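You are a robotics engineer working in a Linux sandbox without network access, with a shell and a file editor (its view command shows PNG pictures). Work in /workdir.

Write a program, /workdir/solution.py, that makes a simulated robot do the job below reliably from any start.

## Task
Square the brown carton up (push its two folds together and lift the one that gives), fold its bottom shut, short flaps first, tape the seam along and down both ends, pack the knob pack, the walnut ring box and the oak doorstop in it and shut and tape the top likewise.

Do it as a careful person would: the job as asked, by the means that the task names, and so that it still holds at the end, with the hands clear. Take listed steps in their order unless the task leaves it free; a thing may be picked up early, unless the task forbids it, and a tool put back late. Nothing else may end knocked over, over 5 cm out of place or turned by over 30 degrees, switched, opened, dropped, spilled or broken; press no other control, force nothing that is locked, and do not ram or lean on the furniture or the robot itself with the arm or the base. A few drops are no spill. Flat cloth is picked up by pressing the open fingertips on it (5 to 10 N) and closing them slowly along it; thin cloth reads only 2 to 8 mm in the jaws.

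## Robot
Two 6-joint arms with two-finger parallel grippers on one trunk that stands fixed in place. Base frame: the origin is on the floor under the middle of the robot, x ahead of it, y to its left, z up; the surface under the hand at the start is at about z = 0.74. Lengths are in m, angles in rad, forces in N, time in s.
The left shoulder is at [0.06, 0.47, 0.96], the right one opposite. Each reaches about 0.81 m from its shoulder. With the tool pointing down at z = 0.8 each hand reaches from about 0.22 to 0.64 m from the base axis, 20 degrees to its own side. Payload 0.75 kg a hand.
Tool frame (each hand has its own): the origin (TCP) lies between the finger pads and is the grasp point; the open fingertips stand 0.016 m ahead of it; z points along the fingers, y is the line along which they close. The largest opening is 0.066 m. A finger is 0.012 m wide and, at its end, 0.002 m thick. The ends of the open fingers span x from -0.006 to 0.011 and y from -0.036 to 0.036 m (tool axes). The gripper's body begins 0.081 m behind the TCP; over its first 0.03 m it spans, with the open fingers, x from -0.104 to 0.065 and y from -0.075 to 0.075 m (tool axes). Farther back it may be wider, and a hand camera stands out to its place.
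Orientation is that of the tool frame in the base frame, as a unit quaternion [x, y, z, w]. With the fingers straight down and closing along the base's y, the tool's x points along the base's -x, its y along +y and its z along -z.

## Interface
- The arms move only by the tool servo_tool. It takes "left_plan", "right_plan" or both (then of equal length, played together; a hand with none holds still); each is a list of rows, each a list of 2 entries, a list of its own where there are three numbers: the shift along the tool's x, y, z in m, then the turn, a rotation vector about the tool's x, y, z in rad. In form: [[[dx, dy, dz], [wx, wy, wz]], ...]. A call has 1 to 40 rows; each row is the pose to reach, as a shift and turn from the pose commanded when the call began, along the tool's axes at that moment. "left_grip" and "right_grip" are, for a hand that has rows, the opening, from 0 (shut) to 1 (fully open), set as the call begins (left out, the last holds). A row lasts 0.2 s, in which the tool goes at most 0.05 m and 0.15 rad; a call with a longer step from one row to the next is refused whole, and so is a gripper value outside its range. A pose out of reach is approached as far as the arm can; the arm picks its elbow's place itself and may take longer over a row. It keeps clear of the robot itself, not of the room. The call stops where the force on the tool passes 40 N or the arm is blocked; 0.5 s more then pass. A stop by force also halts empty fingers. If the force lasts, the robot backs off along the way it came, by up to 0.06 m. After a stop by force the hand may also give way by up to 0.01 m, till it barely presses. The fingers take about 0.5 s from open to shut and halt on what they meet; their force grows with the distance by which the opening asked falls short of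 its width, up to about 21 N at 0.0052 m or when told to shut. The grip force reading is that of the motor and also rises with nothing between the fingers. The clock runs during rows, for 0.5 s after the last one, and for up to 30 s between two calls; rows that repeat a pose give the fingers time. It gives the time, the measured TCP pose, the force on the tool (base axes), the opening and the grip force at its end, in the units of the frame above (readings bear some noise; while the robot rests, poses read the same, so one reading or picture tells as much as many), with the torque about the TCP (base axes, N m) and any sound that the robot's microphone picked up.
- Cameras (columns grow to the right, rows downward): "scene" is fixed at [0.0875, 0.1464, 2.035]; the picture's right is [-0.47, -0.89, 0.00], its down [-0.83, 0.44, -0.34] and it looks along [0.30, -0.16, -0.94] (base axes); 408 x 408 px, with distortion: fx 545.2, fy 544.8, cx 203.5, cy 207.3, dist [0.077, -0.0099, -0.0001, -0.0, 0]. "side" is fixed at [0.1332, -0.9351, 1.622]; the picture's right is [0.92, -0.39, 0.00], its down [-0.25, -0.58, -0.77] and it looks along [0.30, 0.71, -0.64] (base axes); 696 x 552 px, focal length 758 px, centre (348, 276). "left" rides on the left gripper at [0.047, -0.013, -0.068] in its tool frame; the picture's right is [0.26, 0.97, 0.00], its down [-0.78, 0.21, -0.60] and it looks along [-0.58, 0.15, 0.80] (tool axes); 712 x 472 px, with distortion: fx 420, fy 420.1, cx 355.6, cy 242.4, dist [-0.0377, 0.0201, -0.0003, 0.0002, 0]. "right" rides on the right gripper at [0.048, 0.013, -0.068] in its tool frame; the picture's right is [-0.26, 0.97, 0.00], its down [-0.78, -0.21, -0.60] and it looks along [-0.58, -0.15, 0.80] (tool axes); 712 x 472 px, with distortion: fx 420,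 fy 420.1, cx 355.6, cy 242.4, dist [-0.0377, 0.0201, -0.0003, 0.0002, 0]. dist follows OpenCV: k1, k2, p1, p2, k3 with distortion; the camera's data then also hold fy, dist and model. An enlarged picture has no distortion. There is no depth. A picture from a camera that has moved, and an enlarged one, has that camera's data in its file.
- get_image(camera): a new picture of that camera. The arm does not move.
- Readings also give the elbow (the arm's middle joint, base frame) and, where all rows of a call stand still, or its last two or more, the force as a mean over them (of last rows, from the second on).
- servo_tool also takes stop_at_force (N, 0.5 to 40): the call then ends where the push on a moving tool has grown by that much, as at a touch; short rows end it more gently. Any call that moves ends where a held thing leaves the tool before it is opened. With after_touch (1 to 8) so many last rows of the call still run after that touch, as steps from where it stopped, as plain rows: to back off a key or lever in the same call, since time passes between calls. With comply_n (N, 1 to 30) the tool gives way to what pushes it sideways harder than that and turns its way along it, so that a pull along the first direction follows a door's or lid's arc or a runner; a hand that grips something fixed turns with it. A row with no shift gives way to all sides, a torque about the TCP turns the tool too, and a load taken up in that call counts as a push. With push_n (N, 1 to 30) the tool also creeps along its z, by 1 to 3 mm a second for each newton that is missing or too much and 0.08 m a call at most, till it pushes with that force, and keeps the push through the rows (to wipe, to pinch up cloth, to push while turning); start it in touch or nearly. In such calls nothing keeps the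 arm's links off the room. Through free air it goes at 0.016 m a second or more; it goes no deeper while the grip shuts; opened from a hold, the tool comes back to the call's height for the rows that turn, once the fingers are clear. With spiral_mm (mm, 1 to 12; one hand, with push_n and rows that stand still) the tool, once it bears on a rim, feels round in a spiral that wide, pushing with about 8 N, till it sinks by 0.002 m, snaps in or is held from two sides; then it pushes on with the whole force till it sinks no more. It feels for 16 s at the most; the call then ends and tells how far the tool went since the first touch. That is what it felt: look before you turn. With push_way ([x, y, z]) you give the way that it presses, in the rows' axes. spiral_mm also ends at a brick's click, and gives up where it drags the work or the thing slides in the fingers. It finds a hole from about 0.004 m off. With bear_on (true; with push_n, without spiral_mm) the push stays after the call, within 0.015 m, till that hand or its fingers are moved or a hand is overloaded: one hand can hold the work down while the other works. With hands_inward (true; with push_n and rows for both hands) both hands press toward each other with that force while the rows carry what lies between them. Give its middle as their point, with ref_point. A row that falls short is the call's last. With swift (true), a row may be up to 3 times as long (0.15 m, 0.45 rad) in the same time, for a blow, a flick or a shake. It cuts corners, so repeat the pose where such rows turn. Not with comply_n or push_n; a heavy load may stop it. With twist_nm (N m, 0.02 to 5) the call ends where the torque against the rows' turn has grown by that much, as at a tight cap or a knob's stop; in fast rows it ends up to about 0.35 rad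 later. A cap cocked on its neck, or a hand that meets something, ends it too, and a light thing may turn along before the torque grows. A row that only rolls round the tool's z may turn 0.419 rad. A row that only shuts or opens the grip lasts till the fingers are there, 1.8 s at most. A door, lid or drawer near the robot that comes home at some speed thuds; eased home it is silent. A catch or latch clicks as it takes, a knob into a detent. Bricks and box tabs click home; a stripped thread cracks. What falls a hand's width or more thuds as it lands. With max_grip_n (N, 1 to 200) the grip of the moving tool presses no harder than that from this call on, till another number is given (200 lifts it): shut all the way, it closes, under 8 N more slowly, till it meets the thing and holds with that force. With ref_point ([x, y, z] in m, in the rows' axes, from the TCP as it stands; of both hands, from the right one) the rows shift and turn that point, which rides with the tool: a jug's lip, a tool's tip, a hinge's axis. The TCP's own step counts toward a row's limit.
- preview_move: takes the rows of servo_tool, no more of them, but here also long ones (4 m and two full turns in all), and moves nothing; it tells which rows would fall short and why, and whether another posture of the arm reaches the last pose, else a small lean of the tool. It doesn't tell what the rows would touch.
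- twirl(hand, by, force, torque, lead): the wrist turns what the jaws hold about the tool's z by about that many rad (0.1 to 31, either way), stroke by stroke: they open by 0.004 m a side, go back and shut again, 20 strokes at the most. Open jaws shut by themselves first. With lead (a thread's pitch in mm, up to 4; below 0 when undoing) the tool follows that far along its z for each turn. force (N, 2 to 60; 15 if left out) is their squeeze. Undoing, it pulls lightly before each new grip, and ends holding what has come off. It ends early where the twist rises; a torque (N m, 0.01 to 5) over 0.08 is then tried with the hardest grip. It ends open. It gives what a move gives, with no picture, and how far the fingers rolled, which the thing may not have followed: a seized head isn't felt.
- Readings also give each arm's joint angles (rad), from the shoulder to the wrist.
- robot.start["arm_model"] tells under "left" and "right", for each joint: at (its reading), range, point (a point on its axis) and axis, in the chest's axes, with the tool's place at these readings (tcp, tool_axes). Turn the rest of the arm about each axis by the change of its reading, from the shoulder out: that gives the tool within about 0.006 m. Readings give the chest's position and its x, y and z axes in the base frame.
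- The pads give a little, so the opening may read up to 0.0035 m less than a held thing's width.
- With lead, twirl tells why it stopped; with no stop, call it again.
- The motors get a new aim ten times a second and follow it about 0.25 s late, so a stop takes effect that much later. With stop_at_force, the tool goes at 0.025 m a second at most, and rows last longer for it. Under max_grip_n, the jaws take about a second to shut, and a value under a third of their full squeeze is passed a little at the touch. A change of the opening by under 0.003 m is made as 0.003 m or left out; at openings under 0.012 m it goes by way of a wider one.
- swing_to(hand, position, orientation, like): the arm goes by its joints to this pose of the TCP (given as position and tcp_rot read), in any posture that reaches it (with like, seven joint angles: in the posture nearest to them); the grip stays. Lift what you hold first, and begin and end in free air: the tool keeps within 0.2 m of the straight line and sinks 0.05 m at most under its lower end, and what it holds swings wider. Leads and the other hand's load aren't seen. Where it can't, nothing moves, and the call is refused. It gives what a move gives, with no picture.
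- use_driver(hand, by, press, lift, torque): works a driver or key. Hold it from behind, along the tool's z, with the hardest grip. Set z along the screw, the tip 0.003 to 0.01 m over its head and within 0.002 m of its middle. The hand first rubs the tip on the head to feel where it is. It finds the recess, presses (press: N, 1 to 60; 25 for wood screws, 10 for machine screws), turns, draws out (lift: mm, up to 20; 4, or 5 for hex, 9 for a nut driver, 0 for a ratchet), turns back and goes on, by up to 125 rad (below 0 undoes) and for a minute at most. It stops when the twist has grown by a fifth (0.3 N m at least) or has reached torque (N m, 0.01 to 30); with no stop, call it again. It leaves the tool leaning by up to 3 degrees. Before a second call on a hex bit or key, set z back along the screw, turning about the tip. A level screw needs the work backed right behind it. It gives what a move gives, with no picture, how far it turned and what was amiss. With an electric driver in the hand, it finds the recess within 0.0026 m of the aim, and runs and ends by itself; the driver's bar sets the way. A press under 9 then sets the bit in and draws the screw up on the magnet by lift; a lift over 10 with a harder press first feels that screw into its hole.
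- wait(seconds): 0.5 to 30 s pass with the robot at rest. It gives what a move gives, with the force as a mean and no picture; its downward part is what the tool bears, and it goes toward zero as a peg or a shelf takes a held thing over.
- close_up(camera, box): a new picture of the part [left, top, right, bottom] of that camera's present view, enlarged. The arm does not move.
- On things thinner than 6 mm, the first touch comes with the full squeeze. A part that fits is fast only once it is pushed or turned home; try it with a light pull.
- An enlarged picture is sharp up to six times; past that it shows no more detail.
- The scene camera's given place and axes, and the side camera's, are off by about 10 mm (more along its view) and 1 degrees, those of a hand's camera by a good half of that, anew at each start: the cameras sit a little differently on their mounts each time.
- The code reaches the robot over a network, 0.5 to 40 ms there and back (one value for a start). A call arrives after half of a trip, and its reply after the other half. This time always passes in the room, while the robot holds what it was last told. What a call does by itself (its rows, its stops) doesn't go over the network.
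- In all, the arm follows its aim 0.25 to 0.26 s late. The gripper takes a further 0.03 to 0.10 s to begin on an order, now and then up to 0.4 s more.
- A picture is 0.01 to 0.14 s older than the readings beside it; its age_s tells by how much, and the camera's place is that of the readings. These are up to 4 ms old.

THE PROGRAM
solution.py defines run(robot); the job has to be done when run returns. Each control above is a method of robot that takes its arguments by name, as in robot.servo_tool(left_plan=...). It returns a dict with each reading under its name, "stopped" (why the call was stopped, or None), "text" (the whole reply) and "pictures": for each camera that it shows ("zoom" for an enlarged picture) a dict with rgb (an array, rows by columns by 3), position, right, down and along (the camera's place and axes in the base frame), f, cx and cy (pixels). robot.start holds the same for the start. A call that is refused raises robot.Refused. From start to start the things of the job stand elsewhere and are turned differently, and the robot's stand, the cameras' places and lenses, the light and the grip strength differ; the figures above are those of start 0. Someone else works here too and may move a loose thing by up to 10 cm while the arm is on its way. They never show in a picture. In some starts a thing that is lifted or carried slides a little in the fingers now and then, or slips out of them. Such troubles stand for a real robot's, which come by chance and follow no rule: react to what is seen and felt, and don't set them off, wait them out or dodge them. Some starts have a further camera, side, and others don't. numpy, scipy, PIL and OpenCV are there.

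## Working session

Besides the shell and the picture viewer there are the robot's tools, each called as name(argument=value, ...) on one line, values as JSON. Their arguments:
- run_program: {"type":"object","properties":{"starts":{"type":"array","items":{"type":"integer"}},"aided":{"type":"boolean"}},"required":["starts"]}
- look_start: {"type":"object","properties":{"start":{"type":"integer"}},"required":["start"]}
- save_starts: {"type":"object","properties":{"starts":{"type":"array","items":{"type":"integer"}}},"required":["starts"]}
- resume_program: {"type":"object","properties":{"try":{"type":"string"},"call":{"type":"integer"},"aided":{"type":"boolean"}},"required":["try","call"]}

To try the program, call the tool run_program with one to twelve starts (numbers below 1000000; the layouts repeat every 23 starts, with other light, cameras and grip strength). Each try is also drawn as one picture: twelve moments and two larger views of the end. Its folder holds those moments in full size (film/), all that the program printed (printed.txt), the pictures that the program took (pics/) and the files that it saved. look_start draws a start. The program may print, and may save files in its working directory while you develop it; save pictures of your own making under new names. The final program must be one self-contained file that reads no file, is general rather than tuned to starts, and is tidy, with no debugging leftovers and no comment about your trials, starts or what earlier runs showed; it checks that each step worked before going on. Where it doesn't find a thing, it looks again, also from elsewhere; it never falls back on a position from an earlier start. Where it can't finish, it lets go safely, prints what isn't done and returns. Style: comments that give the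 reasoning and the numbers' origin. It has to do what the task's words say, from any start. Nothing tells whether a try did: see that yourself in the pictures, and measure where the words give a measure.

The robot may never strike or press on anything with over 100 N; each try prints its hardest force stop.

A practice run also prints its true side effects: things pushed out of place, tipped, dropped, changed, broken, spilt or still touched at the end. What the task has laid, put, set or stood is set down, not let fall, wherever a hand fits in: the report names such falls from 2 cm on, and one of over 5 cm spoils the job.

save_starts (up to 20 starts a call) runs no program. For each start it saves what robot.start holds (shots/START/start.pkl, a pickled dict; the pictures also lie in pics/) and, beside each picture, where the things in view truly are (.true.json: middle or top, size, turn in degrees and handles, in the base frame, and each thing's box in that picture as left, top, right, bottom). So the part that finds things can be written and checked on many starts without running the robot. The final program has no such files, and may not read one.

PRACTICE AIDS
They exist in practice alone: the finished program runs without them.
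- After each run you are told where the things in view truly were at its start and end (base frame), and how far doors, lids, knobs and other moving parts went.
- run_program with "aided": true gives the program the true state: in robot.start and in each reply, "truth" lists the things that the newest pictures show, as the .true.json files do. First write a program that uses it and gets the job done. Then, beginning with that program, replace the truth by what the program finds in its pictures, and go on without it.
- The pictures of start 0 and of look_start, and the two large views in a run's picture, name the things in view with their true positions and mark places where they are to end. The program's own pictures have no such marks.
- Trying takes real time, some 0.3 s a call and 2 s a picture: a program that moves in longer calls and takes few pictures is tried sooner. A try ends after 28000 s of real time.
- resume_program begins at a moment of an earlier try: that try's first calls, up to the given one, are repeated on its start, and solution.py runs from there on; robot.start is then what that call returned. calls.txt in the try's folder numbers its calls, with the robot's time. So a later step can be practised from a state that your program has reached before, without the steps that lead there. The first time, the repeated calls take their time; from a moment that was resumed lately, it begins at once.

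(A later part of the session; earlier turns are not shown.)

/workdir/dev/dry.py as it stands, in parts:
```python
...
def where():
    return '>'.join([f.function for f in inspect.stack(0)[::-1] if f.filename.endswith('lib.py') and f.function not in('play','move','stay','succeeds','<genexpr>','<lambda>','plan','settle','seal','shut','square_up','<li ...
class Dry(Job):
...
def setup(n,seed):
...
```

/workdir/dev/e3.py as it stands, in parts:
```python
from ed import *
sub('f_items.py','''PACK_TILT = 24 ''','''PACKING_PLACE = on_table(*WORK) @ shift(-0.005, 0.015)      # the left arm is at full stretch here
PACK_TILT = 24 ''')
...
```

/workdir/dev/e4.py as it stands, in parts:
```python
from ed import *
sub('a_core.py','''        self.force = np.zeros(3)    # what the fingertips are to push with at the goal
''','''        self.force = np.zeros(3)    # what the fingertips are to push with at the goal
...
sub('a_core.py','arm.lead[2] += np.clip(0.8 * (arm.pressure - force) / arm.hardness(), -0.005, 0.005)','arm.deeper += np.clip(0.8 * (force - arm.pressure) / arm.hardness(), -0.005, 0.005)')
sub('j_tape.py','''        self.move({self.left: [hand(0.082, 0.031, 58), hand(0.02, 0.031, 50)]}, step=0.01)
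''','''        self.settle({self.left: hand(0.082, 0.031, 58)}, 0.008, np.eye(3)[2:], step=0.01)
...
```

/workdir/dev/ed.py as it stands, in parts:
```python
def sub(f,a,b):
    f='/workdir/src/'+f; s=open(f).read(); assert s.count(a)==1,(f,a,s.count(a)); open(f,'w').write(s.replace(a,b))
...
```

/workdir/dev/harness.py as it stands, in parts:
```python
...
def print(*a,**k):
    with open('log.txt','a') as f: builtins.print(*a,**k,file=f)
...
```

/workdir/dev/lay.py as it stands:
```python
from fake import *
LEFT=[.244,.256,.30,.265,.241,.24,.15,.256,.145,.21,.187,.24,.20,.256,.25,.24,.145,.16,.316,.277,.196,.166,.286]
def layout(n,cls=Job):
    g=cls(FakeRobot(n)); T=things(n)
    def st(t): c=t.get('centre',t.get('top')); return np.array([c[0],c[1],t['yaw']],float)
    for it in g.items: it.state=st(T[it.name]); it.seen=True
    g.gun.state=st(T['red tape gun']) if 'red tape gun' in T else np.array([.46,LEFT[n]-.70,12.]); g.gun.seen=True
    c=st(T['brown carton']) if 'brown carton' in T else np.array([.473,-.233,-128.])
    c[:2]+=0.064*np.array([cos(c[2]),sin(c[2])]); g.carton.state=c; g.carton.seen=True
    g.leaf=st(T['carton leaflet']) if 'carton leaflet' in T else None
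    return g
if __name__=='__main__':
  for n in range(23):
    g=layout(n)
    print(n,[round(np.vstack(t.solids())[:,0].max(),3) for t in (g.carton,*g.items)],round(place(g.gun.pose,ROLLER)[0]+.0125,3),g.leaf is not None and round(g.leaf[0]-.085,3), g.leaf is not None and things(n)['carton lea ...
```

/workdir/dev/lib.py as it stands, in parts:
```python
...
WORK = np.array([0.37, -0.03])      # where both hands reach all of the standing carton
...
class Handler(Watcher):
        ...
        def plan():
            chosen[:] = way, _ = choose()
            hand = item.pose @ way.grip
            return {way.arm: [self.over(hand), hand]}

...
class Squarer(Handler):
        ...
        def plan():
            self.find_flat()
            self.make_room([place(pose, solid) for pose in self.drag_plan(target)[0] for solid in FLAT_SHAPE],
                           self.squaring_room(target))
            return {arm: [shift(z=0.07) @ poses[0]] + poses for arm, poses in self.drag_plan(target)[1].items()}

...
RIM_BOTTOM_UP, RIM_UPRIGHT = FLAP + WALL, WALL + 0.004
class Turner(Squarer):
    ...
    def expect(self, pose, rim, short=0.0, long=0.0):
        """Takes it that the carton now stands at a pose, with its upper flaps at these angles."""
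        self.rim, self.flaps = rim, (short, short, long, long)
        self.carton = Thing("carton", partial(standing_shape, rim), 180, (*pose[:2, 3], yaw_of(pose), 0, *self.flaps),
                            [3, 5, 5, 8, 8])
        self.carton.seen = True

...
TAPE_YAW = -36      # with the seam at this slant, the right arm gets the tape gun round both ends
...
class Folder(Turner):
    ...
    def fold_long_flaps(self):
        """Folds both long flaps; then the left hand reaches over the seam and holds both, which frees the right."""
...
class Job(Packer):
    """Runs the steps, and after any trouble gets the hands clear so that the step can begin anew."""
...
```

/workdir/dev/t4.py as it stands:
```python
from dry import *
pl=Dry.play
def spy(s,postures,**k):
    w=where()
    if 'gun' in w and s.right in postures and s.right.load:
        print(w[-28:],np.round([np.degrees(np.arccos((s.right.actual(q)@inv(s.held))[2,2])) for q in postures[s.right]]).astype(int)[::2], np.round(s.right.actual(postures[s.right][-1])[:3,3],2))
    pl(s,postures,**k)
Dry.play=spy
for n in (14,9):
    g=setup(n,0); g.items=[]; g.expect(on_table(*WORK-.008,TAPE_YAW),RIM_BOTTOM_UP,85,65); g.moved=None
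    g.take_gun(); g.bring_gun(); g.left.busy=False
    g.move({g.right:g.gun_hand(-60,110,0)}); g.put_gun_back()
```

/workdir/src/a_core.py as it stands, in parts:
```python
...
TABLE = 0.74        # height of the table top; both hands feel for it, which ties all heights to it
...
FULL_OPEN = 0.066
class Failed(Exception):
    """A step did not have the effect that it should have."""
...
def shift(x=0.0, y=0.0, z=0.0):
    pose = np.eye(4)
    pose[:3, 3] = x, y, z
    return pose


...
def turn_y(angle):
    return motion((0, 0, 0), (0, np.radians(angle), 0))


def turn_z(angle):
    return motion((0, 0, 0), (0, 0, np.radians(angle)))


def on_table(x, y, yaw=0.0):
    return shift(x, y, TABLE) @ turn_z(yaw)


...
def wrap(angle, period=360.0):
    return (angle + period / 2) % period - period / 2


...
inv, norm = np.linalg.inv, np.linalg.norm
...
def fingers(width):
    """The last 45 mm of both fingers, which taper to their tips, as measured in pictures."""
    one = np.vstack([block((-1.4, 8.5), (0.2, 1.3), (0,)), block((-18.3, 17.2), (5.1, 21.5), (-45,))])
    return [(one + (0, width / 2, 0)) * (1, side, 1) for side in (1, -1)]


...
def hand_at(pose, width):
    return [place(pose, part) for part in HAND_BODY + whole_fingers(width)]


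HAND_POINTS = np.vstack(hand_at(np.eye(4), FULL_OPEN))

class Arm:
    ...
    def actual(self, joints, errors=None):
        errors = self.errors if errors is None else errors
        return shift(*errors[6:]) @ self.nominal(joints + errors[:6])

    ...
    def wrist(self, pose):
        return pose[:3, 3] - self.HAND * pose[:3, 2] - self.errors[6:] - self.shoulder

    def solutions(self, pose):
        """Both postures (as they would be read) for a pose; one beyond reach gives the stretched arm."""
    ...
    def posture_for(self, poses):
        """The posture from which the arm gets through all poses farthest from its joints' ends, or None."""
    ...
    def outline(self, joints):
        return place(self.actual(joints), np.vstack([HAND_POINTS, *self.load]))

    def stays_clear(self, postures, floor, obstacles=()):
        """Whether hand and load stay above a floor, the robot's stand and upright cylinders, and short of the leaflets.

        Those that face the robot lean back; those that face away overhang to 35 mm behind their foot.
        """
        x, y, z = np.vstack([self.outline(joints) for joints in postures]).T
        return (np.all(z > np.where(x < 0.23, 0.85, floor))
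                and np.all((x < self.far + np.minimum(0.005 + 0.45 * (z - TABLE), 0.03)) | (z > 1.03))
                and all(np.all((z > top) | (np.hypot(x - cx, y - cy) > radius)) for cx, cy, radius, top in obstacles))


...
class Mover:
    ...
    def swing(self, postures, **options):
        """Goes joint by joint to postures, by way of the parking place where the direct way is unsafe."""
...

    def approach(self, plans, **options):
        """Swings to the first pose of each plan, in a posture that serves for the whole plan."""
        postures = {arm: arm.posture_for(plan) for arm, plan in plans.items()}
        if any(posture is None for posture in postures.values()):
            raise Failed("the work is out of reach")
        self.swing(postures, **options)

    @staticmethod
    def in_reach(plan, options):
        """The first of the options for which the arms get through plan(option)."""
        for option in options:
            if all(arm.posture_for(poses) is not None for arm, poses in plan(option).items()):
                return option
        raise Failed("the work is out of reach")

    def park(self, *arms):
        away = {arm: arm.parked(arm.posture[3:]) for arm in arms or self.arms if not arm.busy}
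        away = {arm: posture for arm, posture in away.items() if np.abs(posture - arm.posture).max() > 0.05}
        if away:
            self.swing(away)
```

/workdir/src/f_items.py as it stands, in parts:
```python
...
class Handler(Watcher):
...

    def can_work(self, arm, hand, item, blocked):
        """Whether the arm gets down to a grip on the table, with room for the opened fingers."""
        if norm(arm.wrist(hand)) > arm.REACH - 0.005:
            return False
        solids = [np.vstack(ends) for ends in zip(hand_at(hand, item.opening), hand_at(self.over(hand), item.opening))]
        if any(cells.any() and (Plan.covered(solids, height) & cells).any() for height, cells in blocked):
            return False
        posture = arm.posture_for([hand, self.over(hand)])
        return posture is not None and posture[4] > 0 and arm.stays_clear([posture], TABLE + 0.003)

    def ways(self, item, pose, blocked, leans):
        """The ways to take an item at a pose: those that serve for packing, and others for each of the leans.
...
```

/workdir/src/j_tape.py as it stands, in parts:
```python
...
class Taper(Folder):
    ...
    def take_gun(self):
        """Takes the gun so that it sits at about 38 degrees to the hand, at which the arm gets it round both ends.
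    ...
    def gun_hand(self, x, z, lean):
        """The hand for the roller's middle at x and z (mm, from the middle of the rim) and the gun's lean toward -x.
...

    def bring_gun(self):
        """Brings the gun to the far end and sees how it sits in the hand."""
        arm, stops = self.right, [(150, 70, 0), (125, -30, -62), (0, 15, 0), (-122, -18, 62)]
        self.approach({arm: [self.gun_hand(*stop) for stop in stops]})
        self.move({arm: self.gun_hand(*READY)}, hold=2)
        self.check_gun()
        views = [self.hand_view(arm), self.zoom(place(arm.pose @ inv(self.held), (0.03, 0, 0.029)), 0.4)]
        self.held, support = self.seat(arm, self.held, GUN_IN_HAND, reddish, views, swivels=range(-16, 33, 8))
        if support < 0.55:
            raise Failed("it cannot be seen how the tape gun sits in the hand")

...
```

```bash
cd /workdir/dev; OMP_NUM_THREADS=1 python3 t4.py; cat dry.py; cat full.py
```

```text
take_gun [40 40 40 40 40] [ 0.5  -0.46  0.88]
take_gun [40] [ 0.5  -0.46  0.88]
take_gun [40 46 51 57 62 62 62] [ 0.48 -0.44  1.01]
bring_gun>approach>swing [59 54 49 45 41 38 36 36 38 42 48 55 62 69 76 83 88 90] [ 0.51 -0.14  1.16]
bring_gun [90 90 90 90] [ 0.62 -0.21  1.02]
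put_gun_back>approach>swing [90 85 78 71 63 55 47 40 34 30 29 31 34] [ 0.49 -0.46  0.99]
put_gun_back [34 34] [ 0.49 -0.46  0.91]
put_gun_back [34 34 34 34 34 34 34 34 34] [ 0.45 -0.47  0.76]
put_gun_back>grip [34] [ 0.45 -0.47  0.76]
take_gun [40 40 40 40 40] [ 0.47 -0.56  0.88]
take_gun [40] [ 0.47 -0.56  0.88]
take_gun [40 46 51 56 62 62 62] [ 0.47 -0.55  1.01]
bring_gun>approach>swing [60 56 52 49 46 43 41 40 42 46 51 58 65 72 79 85 90] [ 0.51 -0.14  1.16]
bring_gun [90 90 90 90] [ 0.62 -0.21  1.02]
put_gun_back>approach>swing [90 85 79 72 64 57 50 44 41 39 40 43 43 43 43 44 44] [ 0.47 -0.56  0.99]
put_gun_back [44 44] [ 0.47 -0.56  0.91]
put_gun_back [44 44 44 44 44 44 44 44 44] [ 0.43 -0.57  0.76]
put_gun_back>grip [44] [ 0.43 -0.57  0.76]
from lay import *
import traceback, inspect
from scipy.spatial import ConvexHull
import os; EDGE=float(os.environ.get("EDGE",.008))
Arm.give=lambda s,j,f:0.0
Mover.press=lambda s,p,f,within=0,**o:s.move(p,**o)
def cloud(s):
    s=s if len(s)<20 else s[::3]
    return np.vstack([a+(b-a)*t for a,b in itertools.combinations(s,2) for t in (0,.25,.5,.75,1)])
def depth(solid,pts):
    lo,hi=solid.min(0),solid.max(0); pts=pts[np.all((pts>lo)&(pts<hi),1)]
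    if not len(pts): return 0
    e=ConvexHull(solid).equations; return max(0,(-(pts@e[:,:3].T+e[:,3]).max(1)).max())
def where():
    return '>'.join([f.function for f in inspect.stack(0)[::-1] if f.filename.endswith('lib.py') and f.function not in('play','move','stay','succeeds','<genexpr>','<lambda>','plan','settle','seal','shut','square_up','<listcomp>','<dictcomp>')][-3:])
class Dry(Job):
    def play(s,postures,grip=None,hold=1,**o):
        s.calls+=1; w=where()
        for arm,path in postures.items():
            if grip is not None: arm.width=(grip[arm] if isinstance(grip,dict) else grip)*FULL_OPEN
            for q in path[::-2]:
                P=arm.actual(q); H=hand_at(P,arm.width)[:4]+[place(P,f) for f in fingers(arm.width)+whole_fingers(arm.width,45)]; L=[place(P,l) for l in arm.load]; pts=np.vstack(H+L)
                body=np.vstack(H[:4]+L)
                s.worst('table',w,TABLE+0.002-np.vstack(H[:4]+(L if 'roll' in w or 'bring' in w else []))[:,2].min())
                s.worst('platform',w,np.minimum(0.2-pts[:,0],0.836-pts[:,2]).max())
                s.worst('stand',w,np.minimum(pts[:,0]-s.stand-np.minimum(0.45*(pts[:,2]-TABLE),0.03),1.02-pts[:,2]).max())
                for t in (s.gun,*s.items,s.carton):
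                    if not t.seen or pts[:,2].min()>t.top: continue
                    own=t is s.carton or (t is s.gun and 'gun' in w) or (t is s.cur and ('pick' in w or 'set_down' in w))
                    if t is s.carton and ('pack' in w or 'lay_tape' in w): continue
                    C=np.vstack([cloud(x) for x in t.solids()])
                    s.worst(t.name[:6],w,max(depth(h,C) for h in (H[:4] if own and t is not s.carton else H[:4]+L if own else H+L)))
            arm.joints=path[-1].copy(); arm.reading=arm.command=arm.nominal(path[-1])
        A,B=(hand_at(a.pose,a.width)[:4]+[place(a.pose,l) for l in a.load] for a in s.arms)
        if norm(s.left.pose[:3,3]-s.right.pose[:3,3])<0.35:
            C=np.vstack([cloud(b) for b in B]); s.worst('hands',w,max(depth((a[:,None]+block(*[(-6,6)]*3)).reshape(-1,3),C) for a in A))
    def worst(s,k,w,d):
        if d>0.002: s.hits[k,w]=max(s.hits.get((k,w),0),d)
    def bend_over(s,arm,end):
        before, after = (arm.parked((end[3], np.copysign(0.5, j[4]), end[5])) for j in (arm.posture, end))
        s.swing({arm:before}); arm.joints=arm.posture=after; arm.reading=arm.command=arm.nominal(after)
    def grip(s,arms,width):
        Job.grip(s,arms,width); w=inspect.stack(0)[1].function
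        if width==0:
            for a in arms: a.width={'pick':s.cur and s.cur.width-.001,'take_gun':.022}.get(w,.003)
    def pick(s,item,choose): s.cur=item; s.log.append(item.name[0]); return Job.pick(s,item,choose)
    def set_down(s,arm,item,grip,spot): s.cur=item; return Job.set_down(s,arm,item,grip,spot)
    def match(s,t,v,st,glimpse=False): t.seen=True; return True
    def find(s,t):
        t.seen=True
        if t is s.carton and s.moved is not None and inspect.stack(0)[1].function in('square','find_standing') and s.calls>s.moved+8:
            s.moved=s.calls; t.state[:3]+=s.rng.normal(0,(.003,.003,1.2))+((0,s.rng.uniform(0,.025),0) if len(t.state)==4 else 0)
    def find_flat(s): pass
    def zoom(s,*a): pass
    def hand_view(s,a): pass
    def close_view(s,*a): pass
    def stay(s,arms,max_grip_n=None,**o):
        Job.stay(s,arms,**o)
        if max_grip_n: s.right.width=.022
    def seat(s,arm,grip,shape,field,views,swivels=(0,)):
        if len(swivels)>1: grip=grip@inv(motion((0,0,0),(0,np.radians(s.rng.uniform(-8,6)),0)))
        arm.load=[place(inv(grip),x) for x in shape]; return grip,1
    def check_tape(s): s.find_standing(); s.end_views()
    def succeeds(s,step,*a):
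        def f(*a):
            try: step(*a)
            except Failed as e:
                if sum('!' in l for l in s.log)<3: s.log.append('\n    !'+'>'.join(f.name for f in traceback.extract_tb(e.__traceback__)[1:] if f.name not in('move','settle','<dictcomp>','plan','follow'))[-60:]+': '+str(e)[:60]+' ')
                raise
        return Job.succeeds(s,f,*a)
lib.print=lambda *a:None
def setup(n,seed):
    g=layout(n,Dry); g.log=[]; g.hits={}; g.calls=0; g.cur=None; g.moved=0; g.rng=r=np.random.default_rng(seed*100+n); P=Plan.points()
    g.robot.Refused=KeyError; g.robot.wait=lambda **k:None
    g.stand=(g.leaf[0]-.085) if g.leaf is not None else 1
    for a in g.arms: a.errors=r.normal(0,1,9)*g.ARM_SPREAD*0.8; a.rebase()
    far=max(.615,np.vstack(g.others(None))[:,0].max()+.025); g.left.far=g.right.far=far
    if seed:
        it=(g.items+[g.carton,g.gun])[r.integers(5)]; s0=it.state.copy()
        for _ in range(100):
            it.state=s0+np.r_[r.uniform(-.07,.07,2),r.uniform(-20,20)]; c=np.vstack(it.solids())
            if not (Plan.covered(it.solids())&Plan.covered(g.others(it),1,.01)).any() and c[:,0].min()>.26 and c[:,0].max()<far-.02 and c[:,1].max()<LEFT[n] and c[:,1].min()>LEFT[n]-.8: g.log.append('(%s %s)'%(it.name[:4],np.round(it.state-s0,2))); break
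        else: it.state=s0
    g.table=(P[...,0]>.282)&(P[...,0]<far-.009)&(P[...,1]<LEFT[n]-EDGE)&(P[...,1]>LEFT[n]-.8)&(P[...,1]>g.gun.state[1])
    g.park(); g.hits={}
    return g
def simulate(a):
    n,seed,last=a; t=time.time(); g=setup(n,seed)
    for name,step in list(g.steps())[2:last]:
        if not any(g.succeeds(step) for _ in range(2)): g.log.append('NOT DONE '+name); break
        g.log.append('|')
    print(n,seed,'%.0fs'%(time.time()-t),''.join(g.log),*['\n    x %s %s %.0f'%(*k,d*1e3) for k,d in g.hits.items() if not(k[0]=='carton' and 'fold_short' in k[1] or k[0]=='stand' and ('lay_tape' in k[1] or 'bring' in k[1]) or k==('platform','stand_up') and d<.013 or k==('table','turn_over') and d<.008)],flush=True)
if __name__=='__main__':
    seeds=eval(sys.argv[1]); last=int(sys.argv[2]); ns=list(map(int,sys.argv[3:])) or range(23)
    from multiprocessing import Pool
    Pool(2).map(simulate,[(n,s,last) for s in seeds for n in ns],1)
@guarded
def run(robot):
    global QUIET; QUIET=False
    flow(begin(robot),tries=3)
```

```bash
mkdir -p /tmp; cat > /tmp/e.py <<'EOF'
from ed import *
sub('j_tape.py','''        arm, stops = self.right, [(150, 70, 0), (125, -30, -62), (0, 15, 0), (-122, -18, 62)]
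        self.approach({arm: [self.gun_hand(*stop) for stop in stops]})
''','''        arm, stops = self.right, [(150, 70, 0), (125, -30, -62), (0, 15, 0), (-122, -18, 62)]
        self.swing_gun(self.postures_for({arm: [self.gun_hand(*stop) for stop in stops]})[arm])
''')
sub('j_tape.py','''    def bring_gun(self):
''','''    def swing_gun(self, end):
        """Swings to a posture with the gun's nose kept down. On the direct way it would come up, and the gun would swivel."""
        arm, start = self.right, self.right.posture
        for share in (0.25, 0.5, 0.75):
            direct = start + share * (end - start)
            hand = arm.actual(direct)
            roll_axis = (hand @ inv(self.held))[:3, 2]
            steep = turn_z(np.degrees(np.arctan2(roll_axis[1], roll_axis[0]))) @ turn_y(65 + 20 * share) @ self.held
            postures = arm.solutions(shift(*arm.wrist(hand) - arm.wrist(steep)) @ steep)
            self.swing({arm: np.clip(direct + min((wrap(joints - direct, 2 * np.pi) for joints in postures), key=norm), *arm.limits.T)}, hold=0)
        self.swing({arm: end})

    def bring_gun(self):
''')
sub('a_core.py','''    def approach(self, plans, **options):
        """Swings to the first pose of each plan, in a posture that serves for the whole plan."""
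        postures = {arm: arm.posture_for(plan) for arm, plan in plans.items()}
        if any(posture is None for posture in postures.values()):
            raise Failed("the work is out of reach")
        self.swing(postures, **options)
''','''    @staticmethod
    def postures_for(plans):
        postures = {arm: arm.posture_for(plan) for arm, plan in plans.items()}
        if any(posture is None for posture in postures.values()):
            raise Failed("the work is out of reach")
        return postures

    def approach(self, plans, **options):
        """Swings to the first pose of each plan, in a posture that serves for the whole plan."""
        self.swing(self.postures_for(plans), **options)
''')
EOF
cd /workdir/dev; cat ed.py; PYTHONPATH=. python3 /tmp/e.py; ./build.sh full.py 2>&1 | tail -3; cat build.sh
cat > t4.py <<'EOF'
from dry import *
pl=Dry.play
S=[]
def spy(s,postures,**k):
    w=where()
    if 'swing_gun' in w and s.right in postures and s.right.load:
        S.extend((np.degrees(np.arccos((s.right.actual(q)@inv(s.held))[2,2])),s.right.outline(q)[:,2].min(),s.right.outline(q)[:,0].max(),*q[3:]) for q in postures[s.right])
    pl(s,postures,**k)
Dry.play=spy
for n in range(23):
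    S.clear()
    g=setup(n,int(sys.argv[1])); g.items=[]; g.expect(on_table(*WORK-.008,TAPE_YAW),RIM_BOTTOM_UP,85,65); g.moved=None
    g.fold_long_flaps(); g.hits={}
    g.take_gun(); g.bring_gun(); A=np.array(S)
    print(n,len(A),'slope',A[:,0].min().round(),'low',A[:,1].min().round(3),'far',A[:,2].max().round(3),A[0,3:].round(1),A[-1,3:].round(1),{k:round(v*1e3) for k,v in g.hits.items()})
EOF
OMP_NUM_THREADS=1 python3 t4.py 0
```

```text
def sub(f,a,b):
    f='/workdir/src/'+f; s=open(f).read(); assert s.count(a)==1,(f,a,s.count(a)); open(f,'w').write(s.replace(a,b))
def between(f,a,b,new):
    f='/workdir/src/'+f; s=open(f).read(); assert s.count(a)==1,(f,a,s.count(a)); i=s.index(a); j=s.index(b,i) if b else len(s); open(f,'w').write(s[:i]+new+s[j:])
cat: full.py: No such file or directory
#!/bin/bash
# build.sh [exp.py]: solution.py = src + harness + experiment; without arguments the final program
cd /workdir
cat src/*.py > dev/lib.py
if [ $# -gt 0 ]; then cat src/*.py dev/harness.py "$@" > solution.py; else cat src/*.py > solution.py; fi
python3 -m py_compile solution.py
0 40 slope 62.0 low 0.834 far 0.634 [0. 2. 3.] [ 0.5  1.  -0.5] {}
1 40 slope 62.0 low 0.834 far 0.635 [-0.  2.  3.] [ 0.4  1.  -0.5] {}
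2 41 slope 62.0 low 0.833 far 0.633 [-0.  2.  3.] [ 0.4  1.  -0.6] {}
3 30 slope 62.0 low 0.836 far 0.59 [ 0.  2. -3.] [ 0.4  1.  -0.5] {}
4 39 slope 62.0 low 0.834 far 0.636 [-0.1  1.9  3. ] [ 0.4  0.9 -0.5] {}
5 40 slope 62.0 low 0.833 far 0.619 [0.  1.9 3. ] [ 0.4  0.9 -0.5] {}
6 38 slope 62.0 low 0.834 far 0.629 [-0.1  1.8  2.7] [ 0.5  0.9 -0.5] {('stand', 'bring_gun'): 20}
7 40 slope 62.0 low 0.834 far 0.635 [-0.1  2.   3. ] [ 0.4  1.  -0.5] {}
8 39 slope 62.0 low 0.834 far 0.629 [-0.1  1.8  2.9] [ 0.4  0.9 -0.5] {('stand', 'bring_gun'): 20}
9 38 slope 62.0 low 0.834 far 0.653 [-0.1  1.9  2.8] [ 0.4  0.8 -0.6] {}
10 38 slope 62.0 low 0.833 far 0.64 [-0.  2.  3.] [ 0.4  1.  -0.5] {}
11 40 slope 62.0 low 0.834 far 0.637 [-0.1  2.   3. ] [ 0.4  1.  -0.5] {}
12 39 slope 62.0 low 0.834 far 0.641 [-0.   1.9  2.9] [ 0.5  0.9 -0.5] {}
13 40 slope 62.0 low 0.834 far 0.627 [-0.   1.9  3. ] [ 0.4  1.  -0.5] {('stand', 'bring_gun'): 7}
14 40 slope 62.0 low 0.834 far 0.645 [-0.1  1.9  3. ] [ 0.4  0.9 -0.5] {}
15 39 slope 62.0 low 0.834 far 0.637 [-0.1  1.9  2.9] [ 0.4  0.9 -0.6] {}
16 36 slope 62.0 low 0.834 far 0.648 [-0.1  1.9  2.7] [ 0.4  0.9 -0.6] {}
17 41 slope 62.0 low 0.833 far 0.644 [0.  1.9 3. ] [ 0.5  0.9 -0.6] {}
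18 49 slope 62.0 low 0.834 far 0.59 [ 0.   1.9 -3. ] [ 0.4  1.  -0.6] {('stand', 'bring_gun'): 16}
19 41 slope 62.0 low 0.834 far 0.634 [-0.  2.  3.] [ 0.4  1.  -0.6] {}
20 38 slope 62.0 low 0.834 far 0.641 [-0.1  2.   2.9] [ 0.4  1.  -0.5] {}
21 38 slope 62.0 low 0.834 far 0.646 [-0.1  2.   2.7] [ 0.5  1.  -0.6] {}
22 41 slope 62.0 low 0.834 far 0.633 [-0.1  2.   3. ] [ 0.3  1.  -0.6] {}
```

```bash
cat > /tmp/e.py <<'EOF'
from ed import *
sub('a_core.py','''    def stays_clear(self, postures, floor, obstacles=()):''','''    def stays_clear(self, postures, floor, obstacles=(), margin=0.03):''')
sub('a_core.py','''        Those that face the robot lean back; those that face away overhang to 35 mm behind their foot.
''','''        The stand reaches to x = 0.2 and z = 0.833. Leaflets that face the robot lean back; those that face away
        overhang to 35 mm behind their foot.
''')
sub('a_core.py','''np.where(x < 0.23, 0.85, floor)''','''np.where(x < 0.2 + margin, 0.833 + 0.6 * margin, floor)''')
sub('f_items.py','''    def can_work(self, arm, hand, item, blocked):''','''    def can_work(self, arm, hand, item, blocked, margin=0.03):''')
sub('f_items.py','''arm.stays_clear([posture], TABLE + 0.003)''','''arm.stays_clear([posture], TABLE + 0.003, margin=margin)''')
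EOF
cd /workdir/dev; PYTHONPATH=. python3 /tmp/e.py; cd ..; dev/build.sh dev/full.py; cd dev
cat > t5.py <<'EOF'
from dry import *
g=setup(7,0); g.carton.seen=False
for it in g.items: it.seen=False
cw=Job.can_work
for m in (.03,.012,.005):
  Dry.can_work=lambda s,a,h,i,b,margin=0: cw(s,a,h,i,b,m)
  for it in g.items:
    print(m,it.name)
    for x in (.25,.265,.28,.295):
        print('  ',x,[[sum(1 for _ in g.ways(it,on_table(x,y,yaw),[],(0,15,-15))) for yaw in (0,45,70,90,110,135)] for y in (-.1,.05,.2)])
EOF
OMP_NUM_THREADS=1 python3 t5.py
```

```text
0.03 knob pack
   0.25 [[9, 2, 0, 0, 0, 2], [10, 3, 0, 0, 0, 3], [8, 2, 0, 0, 0, 2]]
   0.265 [[12, 3, 2, 0, 2, 4], [15, 5, 2, 0, 2, 4], [11, 4, 2, 0, 2, 4]]
   0.28 [[13, 6, 5, 0, 4, 7], [14, 7, 4, 0, 6, 7], [12, 6, 4, 0, 7, 6]]
   0.295 [[16, 11, 9, 9, 7, 11], [17, 12, 8, 7, 10, 10], [15, 9, 7, 8, 9, 7]]
0.03 oak doorstop
   0.25 [[15, 4, 0, 0, 0, 0], [17, 7, 0, 0, 0, 0], [14, 6, 0, 0, 0, 0]]
   0.265 [[18, 10, 6, 0, 0, 0], [19, 11, 4, 0, 0, 0], [16, 9, 4, 0, 0, 0]]
   0.28 [[17, 15, 9, 0, 4, 2], [17, 15, 7, 0, 6, 2], [16, 12, 7, 0, 4, 2]]
   0.295 [[17, 16, 14, 10, 4, 7], [16, 18, 13, 11, 5, 6], [17, 16, 12, 9, 4, 6]]
0.03 walnut ring box
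   0.25 [[11, 0, 7, 11, 5, 0], [13, 0, 5, 13, 8, 0], [11, 0, 6, 11, 7, 0]]
   0.265 [[17, 11, 15, 17, 14, 11], [19, 13, 14, 19, 17, 13], [15, 11, 14, 15, 14, 11]]
   0.28 [[16, 14, 21, 16, 18, 14], [18, 16, 20, 18, 24, 16], [15, 14, 17, 15, 18, 14]]
   0.295 [[29, 27, 26, 29, 21, 27], [30, 29, 24, 30, 28, 29], [28, 23, 22, 28, 24, 23]]
0.012 knob pack
   0.25 [[14, 4, 6, 2, 5, 6], [17, 8, 6, 3, 5, 6], [12, 6, 5, 2, 5, 5]]
   0.265 [[14, 8, 7, 2, 6, 8], [18, 10, 7, 2, 6, 9], [13, 8, 6, 2, 9, 7]]
   0.28 [[18, 11, 11, 9, 8, 11], [21, 12, 9, 7, 11, 11], [16, 9, 8, 8, 12, 9]]
   0.295 [[17, 16, 18, 22, 16, 18], [19, 20, 16, 20, 19, 18], [16, 14, 14, 21, 17, 12]]
0.012 oak doorstop
   0.25 [[18, 9, 8, 2, 0, 0], [20, 12, 6, 2, 0, 0], [16, 10, 6, 2, 0, 0]]
   0.265 [[19, 17, 12, 2, 6, 8], [21, 18, 8, 2, 8, 7], [17, 14, 8, 2, 6, 5]]
   0.28 [[22, 21, 18, 11, 9, 13], [24, 23, 15, 11, 11, 11], [20, 17, 14, 9, 9, 10]]
   0.295 [[21, 20, 23, 21, 13, 13], [21, 23, 22, 24, 17, 13], [20, 20, 20, 19, 13, 10]]
0.012 walnut ring box
   0.25 [[21, 20, 22, 21, 20, 20], [26, 24, 23, 26, 24, 24], [19, 19, 18, 19, 19, 19]]
   0.265 [[22, 24, 30, 22, 24, 24], [24, 26, 27, 24, 31, 26], [19, 21, 23, 19, 27, 21]]
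   0.28 [[30, 27, 34, 30, 29, 27], [31, 30, 33, 31, 36, 30], [28, 24, 26, 28, 28, 24]]
   0.295 [[44, 37, 39, 44, 34, 37], [45, 42, 36, 45, 40, 42], [42, 31, 32, 42, 36, 31]]
0.005 knob pack
   0.25 [[18, 8, 8, 2, 6, 8], [21, 10, 7, 3, 7, 10], [15, 8, 6, 2, 6, 7]]
   0.265 [[18, 13, 12, 8, 9, 11], [23, 13, 10, 7, 10, 14], [16, 10, 9, 6, 12, 10]]
   0.28 [[18, 15, 16, 20, 14, 16], [21, 18, 13, 18, 15, 18], [16, 13, 12, 16, 16, 13]]
   0.295 [[17, 20, 23, 22, 21, 20], [19, 22, 22, 20, 24, 22], [16, 16, 18, 21, 20, 14]]
0.005 oak doorstop
   0.25 [[18, 11, 12, 2, 4, 0], [20, 13, 8, 2, 5, 0], [16, 11, 8, 2, 4, 0]]
   0.265 [[23, 18, 16, 8, 7, 12], [26, 20, 12, 8, 11, 12], [20, 15, 11, 6, 8, 8]]
   0.28 [[22, 23, 20, 20, 10, 14], [24, 24, 19, 21, 14, 13], [20, 18, 16, 16, 11, 11]]
   0.295 [[21, 21, 23, 21, 16, 15], [21, 25, 22, 24, 20, 17], [20, 20, 20, 19, 16, 12]]
0.005 walnut ring box
   0.25 [[26, 27, 29, 26, 27, 27], [32, 35, 32, 32, 33, 35], [23, 25, 24, 23, 27, 25]]
   0.265 [[30, 31, 36, 30, 31, 31], [33, 37, 35, 33, 38, 37], [25, 27, 28, 25, 32, 27]]
   0.28 [[41, 34, 39, 41, 35, 34], [43, 40, 39, 43, 43, 40], [36, 30, 31, 36, 35, 30]]
   0.295 [[45, 46, 48, 45, 42, 46], [47, 51, 45, 47, 49, 51], [43, 37, 40, 43, 41, 37]]
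```

```bash
cat > /tmp/e.py <<'EOF'
from ed import *
sub('a_core.py','''HAND_POINTS = np.vstack(hand_at(np.eye(4), FULL_OPEN))''','''HAND_POINTS = np.vstack(hand_at(np.eye(4), FULL_OPEN) + fingers(FULL_OPEN))''')
sub('f_items.py','''    def can_work(self, arm, hand, item, blocked, margin=0.03):''','''    def can_work(self, arm, hand, item, blocked):''')
sub('f_items.py','''TABLE + 0.003, margin=margin)''','''TABLE + 0.003, margin=0.01)''')
EOF
cd /workdir/dev; PYTHONPATH=. python3 /tmp/e.py; cd ..; dev/build.sh dev/full.py; cd dev
cat > t5.py <<'EOF'
from dry import *
g=setup(7,0); g.carton.seen=False
for it in g.items: it.seen=False
for it in g.items:
    print(it.name)
    for x in (.25,.265,.28):
        print('  ',x,[[sum(1 for _ in g.ways(it,on_table(x,y,yaw),[],(0,15,-15))) for yaw in (0,45,70,90,110,135)] for y in (-.1,.05,.2)])
EOF
OMP_NUM_THREADS=1 python3 t5.py; cd ..; cat src/g_square.py src/h_flip.py
```

```text
knob pack
   0.25 [[15, 6, 4, 0, 3, 6], [18, 8, 3, 0, 4, 8], [13, 6, 3, 0, 3, 6]]
   0.265 [[14, 10, 9, 8, 7, 9], [18, 11, 8, 7, 7, 11], [13, 9, 7, 6, 10, 8]]
   0.28 [[18, 13, 13, 9, 9, 13], [21, 15, 10, 7, 12, 15], [16, 11, 9, 8, 13, 11]]
oak doorstop
   0.25 [[18, 9, 8, 0, 0, 0], [20, 12, 6, 0, 0, 0], [16, 10, 6, 0, 0, 0]]
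   0.265 [[19, 17, 12, 8, 5, 5], [21, 18, 8, 8, 7, 5], [17, 14, 8, 6, 5, 4]]
   0.28 [[22, 23, 18, 11, 9, 13], [24, 24, 15, 11, 12, 11], [20, 18, 14, 9, 10, 10]]
walnut ring box
   0.25 [[19, 19, 20, 19, 18, 19], [23, 23, 20, 23, 23, 23], [17, 18, 16, 17, 17, 18]]
   0.265 [[28, 24, 29, 28, 23, 24], [29, 26, 26, 29, 30, 26], [23, 21, 22, 23, 26, 21]]
   0.28 [[30, 29, 36, 30, 32, 29], [31, 34, 35, 31, 38, 34], [28, 26, 28, 28, 31, 26]]


# ------------------------------------------------------------------------------------ squaring up

TUBE_X = 0.45       # nearer in, the wrists meet the robot's stand when they take the lying carton


class Squarer(Handler):
    """Turns the flat carton into a tube that stands bottom up."""

    def find_flat(self):
        """The outline is the same after half a turn, but the dark slots between the flaps lie off the middle."""
        self.find(self.carton)
        view = self.close_view(self.carton, self.carton.state)
        light = np.where(view.mask(view.hidden), 1.0, view.light)
        xs, ys = np.meshgrid(np.linspace(-0.038, -0.02, 19), np.r_[-0.105:-0.06:0.005, 0.06:0.105:0.005])
        slots = [view.project(place(self.carton.pose @ turn_z(turn), np.dstack([xs, ys, 0 * xs + 0.008])))
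                 for turn in (0, 180)]
        dark = [np.minimum(sample(light, pixels).min(1), 0).mean() for pixels in slots]
        self.carton.state[2] = wrap(self.carton.state[2] + 180 * np.argmin(dark))

    def fold_hands(self, flat, angle=0.0, gap=0.0, lift=0.0, left_lean=18):
        """The shut fingertips on the two folds, with the right one swung up by an angle about its wall's crease.

        A tip that rests on the table has its leading corner 3 mm up at a lean of 18 degrees, and 6 mm at 36.
        So the left one meets only the lower layer and the right one the upper, and the squeeze parts them.
        """
        frame, wall = flat @ turn_z(90), 0.127
        left = shift(0, HALF_FLAT + gap, 0.0099 * sin(left_lean) + lift) @ self.left.leaning(left_lean, -90)
        right = (shift(0, wall - HALF_FLAT - wall * cos(angle) - gap, 0.0099 * sin(36) + wall * sin(angle) + lift)
                 @ self.right.leaning(36, -90))
        return {self.left: frame @ left @ shift(x=0.0014), self.right: frame @ right @ shift(x=0.0014)}

    def squaring_room(self, flat):
        """The solids that the carton and the hands take up on the table from squaring to standing."""
        poses = [*self.fold_hands(flat, gap=0.025).values(), *self.fold_hands(flat).values(),
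                 self.fold_hands(flat, gap=0.03, left_lean=45)[self.left]]
        tube = on_table(TUBE_X, flat[1, 3] + HALF_FLAT - HALF_LENGTH, -90)
        return ([solid for pose in poses for solid in hand_at(pose, 0)] + [place(flat, solid) for solid in FLAT_SHAPE]
                + [np.vstack([place(tube, lying_shape(90)[0]), place(on_table(*WORK, -90), standing_shape(WALL, 0)[0])])])

    def squaring_place(self):
        """As far to the right as the left arm and the tape gun allow, which leaves the most room for the items."""
        gun = Plan.covered(self.gun.solids(), 1.0, 0.012)
        for y in np.arange(-0.21, 0, 0.01):
            if not (Plan.covered(self.squaring_room(on_table(0.385, y, -90)), 0.064) & gun).any():
                break
        return on_table(0.385, y, -90)

    def drag_path(self, target):
        """Up to a quarter turn toward the target. Large turns are made midway between the stand, leaflet and gun."""
        x, y, yaw = self.carton.state
        turn = np.clip(wrap(yaw_of(target) - yaw), -90, 90)
        stops = [self.carton.pose, on_table(*target[:2, 3], yaw + turn)]
        if abs(turn) > 30:
            y = max(target[1, 3], np.vstack(self.gun.solids())[:, 1].max() + 0.21)
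            stops[1:1] = on_table(0.41, y, yaw), on_table(0.41, y, yaw + turn)
        return stops[:1] + interpolate({0: stops[0]}, {0: stops[1:]}, 0.02, 0.1)[0]

    def drag_hands(self, path):
        """Both hands' ways with their fingertips on the carton, as near to its middle as the arms reach, or None."""
        middle = path[len(path) // 2]
        for x, y in sorted(itertools.product((0, -0.02, -0.04, -0.06), (0, 0.02, 0.04, 0.06, -0.02, -0.04)), key=norm):
            spots = {arm: place(inv(middle), middle[:3, 3] + (x, y + arm.side * 0.075, 0)) for arm in self.arms}
            hands = {arm: [self.on_flat(arm, pose, spot) for pose in path] for arm, spot in spots.items()}
            if all(np.all(np.abs(spots[arm][:2]) < (0.145, 0.1)) and norm(arm.wrist(shift(z=0.07) @ pose)) < arm.REACH - 0.008
                   for arm in self.arms for pose in hands[arm]):
                return hands
        return None

    @staticmethod
    def on_flat(arm, flat, spot):
        return shift(*place(flat, spot)) @ shift(z=0.014) @ turn_z(arm.side * 30) @ arm.leaning(30, -90)

    def drag_plan(self, target):
        """The carton's way and the hands' ways. Where only one hand reaches it, that one brings it nearer first."""
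        path = self.drag_path(target)
        if hands := self.drag_hands(path):
            return path, hands
        x, y, yaw = self.carton.state
        arm, end = self.left if y > -0.08 else self.right, on_table(0.41, np.clip(-0.08, y - 0.1, y + 0.1), yaw)
        path = path[:1] + interpolate({0: path[0]}, {0: [end]}, 0.02, 0.1)[0]
        return path, {arm: [self.on_flat(arm, pose, (0, 0, 0)) for pose in path]}

    def drag(self):
        """Slides the flat carton under the fingertips until its folds face the hands."""
        def plan():
            self.find_flat()
            self.make_room([place(pose, solid) for pose in self.drag_plan(target)[0] for solid in FLAT_SHAPE],
                           self.squaring_room(target))
            return {arm: [shift(z=0.07) @ poses[0]] + poses for arm, poses in self.drag_plan(target)[1].items()}

        for _ in range(6):
            self.find_flat()
            target = self.squaring_place()
            if np.all(np.less(distance(self.carton.pose, target), (0.012, 0.08))):
                return self.make_room(self.squaring_room(self.carton.pose))
            self.close_in(self.carton, plan, grip=0.0)
            path, hands = self.drag_plan(target)
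            self.settle({arm: shift(z=0.012) @ poses[0] for arm, poses in hands.items()}, within=0.003)
            self.press({arm: poses[0] for arm, poses in hands.items()}, 6, step=0.006)
            for i in range(1, len(path), 3):
                self.press({arm: poses[i:i + 3] for arm, poses in hands.items()}, 6, within=7, step=0.015)
                self.learn(hands, LEVEL, within=0.004)
            self.stay(hands)
            for arm in hands:
                arm.lead[:2] = 0    # or the hands would drag the carton on as they ease off
            self.stay(hands, hold=0)
            self.rise(hands, 0.07, step=0.015)
            self.carton.state[:] = *path[-1][:2, 3], yaw_of(path[-1])
            self.park()
        raise Failed("the flat carton does not slide into place")

    def square(self):
        """Pushes the two folds together and lifts the right one, on past square, as the creases spring back."""
        left, right, flat = self.left, self.right, self.carton
        self.close_in(flat, lambda: {arm: [self.fold_hands(flat.pose, gap=0.025, lift=0.08)[arm], pose]
                                     for arm, pose in self.fold_hands(flat.pose).items()}, grip=0.0)
        self.settle(self.fold_hands(flat.pose, gap=0.02, lift=0.015), step=0.015)
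        if not self.glance(flat, glimpse=True):
            raise Failed("the flat carton is not between the hands")
        frame = (flat.pose @ turn_z(90))[:3, :3]

        def fold(angles, squeeze, lift, **pose):
            """The squeeze acts from fold to fold, the lift along the right fold's arc."""
            chord = np.array([0, 0.195 + 0.127 * cos(angles[-1]), -0.127 * sin(angles[-1])])
            force = squeeze * chord / norm(chord) + lift * np.array([0, sin(angles[-1]), cos(angles[-1])])
            poses = [self.fold_hands(flat.pose, angle, **pose) for angle in angles]
            self.move({arm: [hands[arm] for hands in poses] for arm in self.arms}, step=0.008,
                      push={right: frame @ force, left: frame @ (0, -force[1], -1.5)})
            self.debug(angles[-1])

        # The tips come down close to the folds, as they would dig in if they slid far over the table.
        self.settle(self.fold_hands(flat.pose, gap=0.007, lift=0.012), axes=LEVEL, step=0.005)
        self.settle(self.fold_hands(flat.pose, gap=0.007, lift=0.004), step=0.004)
        self.press(self.fold_hands(flat.pose, gap=0.007), 4, within=2, step=0.003)
        fold([0], 10, -1)
        fold([0], 18, 3)
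        fold([5, 10, 15], 18, 7)
        fold([25, 35, 45], 9, 6)
        if abs(norm(left.pose[:3, 3] - right.pose[:3, 3]) - 0.298) > 0.01:
            raise Failed("the fold did not give")
        fold([55], 6, 4, left_lean=45)
        fold([65, 75, 85, 95, 105], 3, 4, left_lean=45)
        self.move({left: [self.fold_hands(flat.pose, gap=0.03, left_lean=45)[left],
                          self.fold_hands(flat.pose, gap=0.12, lift=0.1, left_lean=45)[left]]})
        for angles, down in (([115, 125, 135, 145], 6), ([130, 115, 100, 85, 70], 0)):
            self.move({right: [self.fold_hands(flat.pose, angle)[right] for angle in angles]}, step=0.008, hold=5,
                      push={right: (0, 0, -down)})
            self.debug(angles[-1])
        self.move({right: shift(0, -0.03, 0.06) @ right.goal})
        # From above, the lean of the short walls hardly shows. They spring back to within 4 degrees of 88.
        middle = place(flat.pose, (0.0985 - HALF_FLAT, 0, 0))
        self.carton = Thing("carton", lying_shape, 180, (*middle[:2], flat.state[2], 88), [1])
        self.carton.seen = True
        self.park()
        self.find(self.carton)


# ---------------------------------------------------------------------------- standing and turning

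# The long flaps' creases over the table: bottom up the carton stands on its top flaps, upright on its shut bottom.
RIM_BOTTOM_UP, RIM_UPRIGHT = FLAP + WALL, WALL + 0.004


class Turner(Squarer):
    """Stands the tube up, turns it on the table and turns it over."""

    def expect(self, pose, rim, short=0.0, long=0.0):
        """Takes it that the carton now stands at a pose, with its upper flaps at these angles."""
        self.rim, self.flaps = rim, (short, short, long, long)
        self.carton = Thing("carton", partial(standing_shape, rim), 180, (*pose[:2, 3], yaw_of(pose), 0, *self.flaps),
                            [3, 5, 5, 8, 8])
        self.carton.seen = True

    def find_standing(self):
        self.park()
        self.carton.state[4:] = self.flaps
        self.find(self.carton)

    def tube(self):
        """The middle of the lying tube, with x toward its top."""
        return self.carton.facing(-90) @ shift(HALF_WIDTH * cos(self.carton.state[3]), 0, 0.068) @ turn_z(90)

    def push_out(self):
        """Pushes the tube away by the edge of its upper flap, with two fingers, which also lines it up."""
        def hand(x, up=0.0, yaw=0.0):
            return shift(*place(self.tube(), (x - 0.121, 0, 0.051 + up))) @ turn_z(yaw) @ DOWN

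        self.find(self.carton)
        if self.tube()[0, 3] > TUBE_X - 0.008 and abs(yaw_of(self.tube())) < 12:
            return
        arm = self.left if self.tube()[1, 3] > 0 else self.right
        self.close_in(self.carton, lambda: {arm: [hand(-0.025, 0.09), hand(-0.02)]}, grip=1.0)
        self.settle({arm: hand(-0.02, yaw=yaw_of(self.tube()))}, within=0.004)
        end = shift(max(TUBE_X - self.tube()[0, 3], 0.015)) @ hand(0)
        self.settle({arm: [hand(0, yaw=yaw_of(self.tube())), end]}, within=0.004, step=0.012)
        self.move({arm: [shift(-0.02) @ end, shift(-0.03, 0, 0.08) @ end]})
        self.carton.state[0] += end[0, 3] - hand(0)[0, 3]
        self.park()
        self.find(self.carton)
        if self.tube()[0, 3] < TUBE_X - 0.012:
            raise Failed("the tube lies too near the robot's stand")

    def flap_pinches(self, tube, back=0.0, splay=0.0):
        """The hands on the two short bottom flaps, which they may bend out a little to stay within reach.

        They slope by 28 degrees: less would meet the robot's stand at first, more would be out of reach in the end.
        """
        return {arm: tube @ shift(-WALL / 2, arm.side * 0.096) @ turn_z(-arm.side * splay)
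                @ shift(-0.024 - back, 0, -0.0035) @ turn_y(-62) @ DOWN for arm in self.arms}

    def stand_up(self):
        """Takes the lying tube by its short bottom flaps and stands it on its top flaps."""
        def carried(angle, lift=0.025):
            """The tube on its way, with its lowest edge `lift` over the table."""
            pose = blend(self.tube(), on_table(*WORK), angle / 90)
            pose[2, 3] = TABLE + 0.114 * sin(angle) + 0.068 * cos(angle) + lift
            return pose @ turn_y(angle)

        def plan():
            self.push_out()
            poses = [self.flap_pinches(shift(z=z) @ self.tube(), 0.06) for z in (0.11, 0.03)]
            return together(poses + [self.flap_pinches(carried(a), splay=a / 6) for a in (0, 30, 60, 90)])

        self.close_in(self.carton, plan, grip=0.6)
        self.settle(self.flap_pinches(shift(z=0.025) @ self.tube(), 0.055), within=0.003)
        self.settle(self.flap_pinches(self.tube()), step=0.015, within=0.004)
        self.grip(self.arms, 0)
        if not all(0.0005 < arm.width < 0.008 for arm in self.arms):
            raise Failed("the flaps are not between the fingers")
        self.debug("pinched")
        self.move(together([self.flap_pinches(carried(a), splay=a / 6) for a in range(0, 91, 5)]))
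        self.debug("carried")
        self.learn(self.arms)
        self.move(together([self.flap_pinches(carried(90, -0.002), splay=splay) for splay in (15, 0)]), step=0.006)
        self.grip(self.arms, 0.033)
        self.move({arm: shift(0, arm.side * 0.005, 0.06) @ arm.goal @ turn_y(-28) for arm in self.arms})
        self.expect(on_table(*WORK, -90), RIM_BOTTOM_UP)
        self.find_standing()

    def in_place(self, target, slack, lengthwise=1.0):
        off = inv(target) @ self.carton.facing(yaw_of(target))
        return np.hypot(off[0, 3] / lengthwise, off[1, 3]) < 0.008 * slack and abs(yaw_of(off)) < 4 * slack

    def turn_path(self, target):
        start = self.carton.facing((self.carton.state[2] + 135) % 180 - 135)
        return [start] + interpolate({0: start}, {0: [target]}, 0.015, 0.08)[0]

    def swept(self, target):
        return [place(pose, self.carton.shape(0)[0]) for pose in self.turn_path(target)[1:]]

    def turn_by_flap(self, target, slack=1.0):
        """Pinches a long flap and slides the carton to a pose; with the right hand and upright, where that reaches."""
        def pinches(way, up=0.0):
            (_, side, tilt), path = way, self.turn_path(target)
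            lean = self.carton.state[7 if side * cos(yaw_of(path[0]) - self.carton.state[2]) < 0 else 6]
            return [pose @ shift(0, side * (HALF_WIDTH - 0.03 * sin(lean)), self.rim + 0.028 + up) @ turn_y(tilt) @ DOWN
                    for pose in path]

        def plan(way):
            return {way[0]: [pinches(way, 0.075)[0], *pinches(way), pinches(way, 0.075)[-1]]}

        free = [arm for arm in (self.right, self.left) if not arm.load]
        ways = [(arm, side, tilt) for tilt in (0, -20, 20) for side in (-1, 1) for arm in free]
        for _ in range(4):
            self.find_standing()
            if self.in_place(target, slack):
                return
            if len(free) == 2:
                self.make_room(self.swept(target))
            arm, *_ = way = self.in_reach(plan, ways)
            self.close_in(self.carton, partial(plan, way), grip=0.6)
            self.settle({arm: pinches(way, 0.05)[0]}, within=0.003)
            self.settle({arm: pinches(way)[0]}, step=0.015, within=0.003)
            self.grip([arm], 0)
            self.settle({arm: pinches(way)}, step=0.015, turn=0.08, within=0.003)
            self.grip([arm], 0.033)
            self.rise([arm], 0.075)
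            self.carton.state[:3] = *target[:2, 3], yaw_of(target)
            slack = max(slack, 1.5)
        raise Failed("the carton does not turn")

    def turn_by_walls(self, target):
        """Slides the carton between the open left hand and the shut right one: three points that fix its yaw.

        The right hand keeps coming from the right, since its wrist would go straight if it turned along.
        The left one reaches farther if it tilts along its wall and both take the carton nearer to its end.
        """
        def hands(pose, tilt, gap=0.0, up=0.0):
            left, right = (pose @ shift(-0.001 * tilt, arm.side * (0.075 + gap), self.rim - 0.032 + up) for arm in self.arms)
            return {self.left: left @ turn_y(-tilt) @ self.left.leaning(40, 90),
                    self.right: shift(*right[:3, 3]) @ turn_z(10) @ self.right.leaning(40, 90)}

        def plan(tilt):
            path = self.turn_path(target)
            return together([hands(path[0], tilt, 0.02, 0.09)] + [hands(pose, tilt) for pose in path])

        for slack in (1.0, 1.5, 1.5, 2.0):
            self.find_standing()
            if self.in_place(target, slack, lengthwise=2.0):     # the fingers slip along the walls
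                return
            self.make_room(self.swept(target))
            tilt = self.in_reach(plan, (0, 10, 20, 30, 40))
            self.close_in(self.carton, partial(plan, tilt), grip={self.left: 1.0, self.right: 0.0})
            path = self.turn_path(target)
            self.settle(hands(path[0], tilt, 0.016), within=0.003)
            self.move(hands(path[0], tilt, -0.009), step=0.008)
            self.move(together([hands(pose, tilt, -0.009) for pose in path]), step=0.01)
            self.move(together([hands(path[-1], tilt, 0.02), hands(path[-1], tilt, 0.05, 0.11)]))
            self.carton.state[:3] = *target[:2, 3], yaw_of(target)
        raise Failed("the carton does not turn")

    def turn_over(self):
        """Clamps the carton between the ends of both hands' pads, near its centre of mass, and rolls the wrists."""
        def hands(height, angle=0.0, gap=0.0):
            middle = self.carton.facing(0) @ shift(z=height) @ turn_y(90 - angle)
            return {arm: middle @ shift(0, arm.side * (0.069 + gap)) @ arm.leaning(90, -90) @ shift(x=-0.0035)
                    for arm in self.arms}

        def rolled(angle):
            return hands(0.014 + 0.099 * sin(angle) + max(0.088 * cos(angle), -0.074 * cos(angle)), angle, -0.015)

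        def plan():
            self.turn_by_walls(on_table(*WORK))
            self.make_room(STANDING_ROOM)
            return together([hands(0.21, gap=0.045), hands(0.088)] + [rolled(a) for a in range(0, 181, 30)])

        self.close_in(self.carton, plan, grip=0.35)
        self.settle(hands(0.12, gap=0.022), within=0.004)
        self.settle(hands(0.090, gap=0.012))
        self.move(hands(0.090, gap=-0.015), step=0.006)
        self.debug("clamped")
        self.move(together([rolled(angle) for angle in range(0, 181, 5)]), step=0.015, turn=0.1)
        self.debug("rolled")
        self.move(hands(0.076, 180, -0.015), step=0.005)
        self.move(together([hands(0.085, 180, 0.03), hands(0.24, 180, 0.1)]), step=0.015)
        self.expect(self.carton.facing(0), RIM_UPRIGHT)
        self.find_standing()
```

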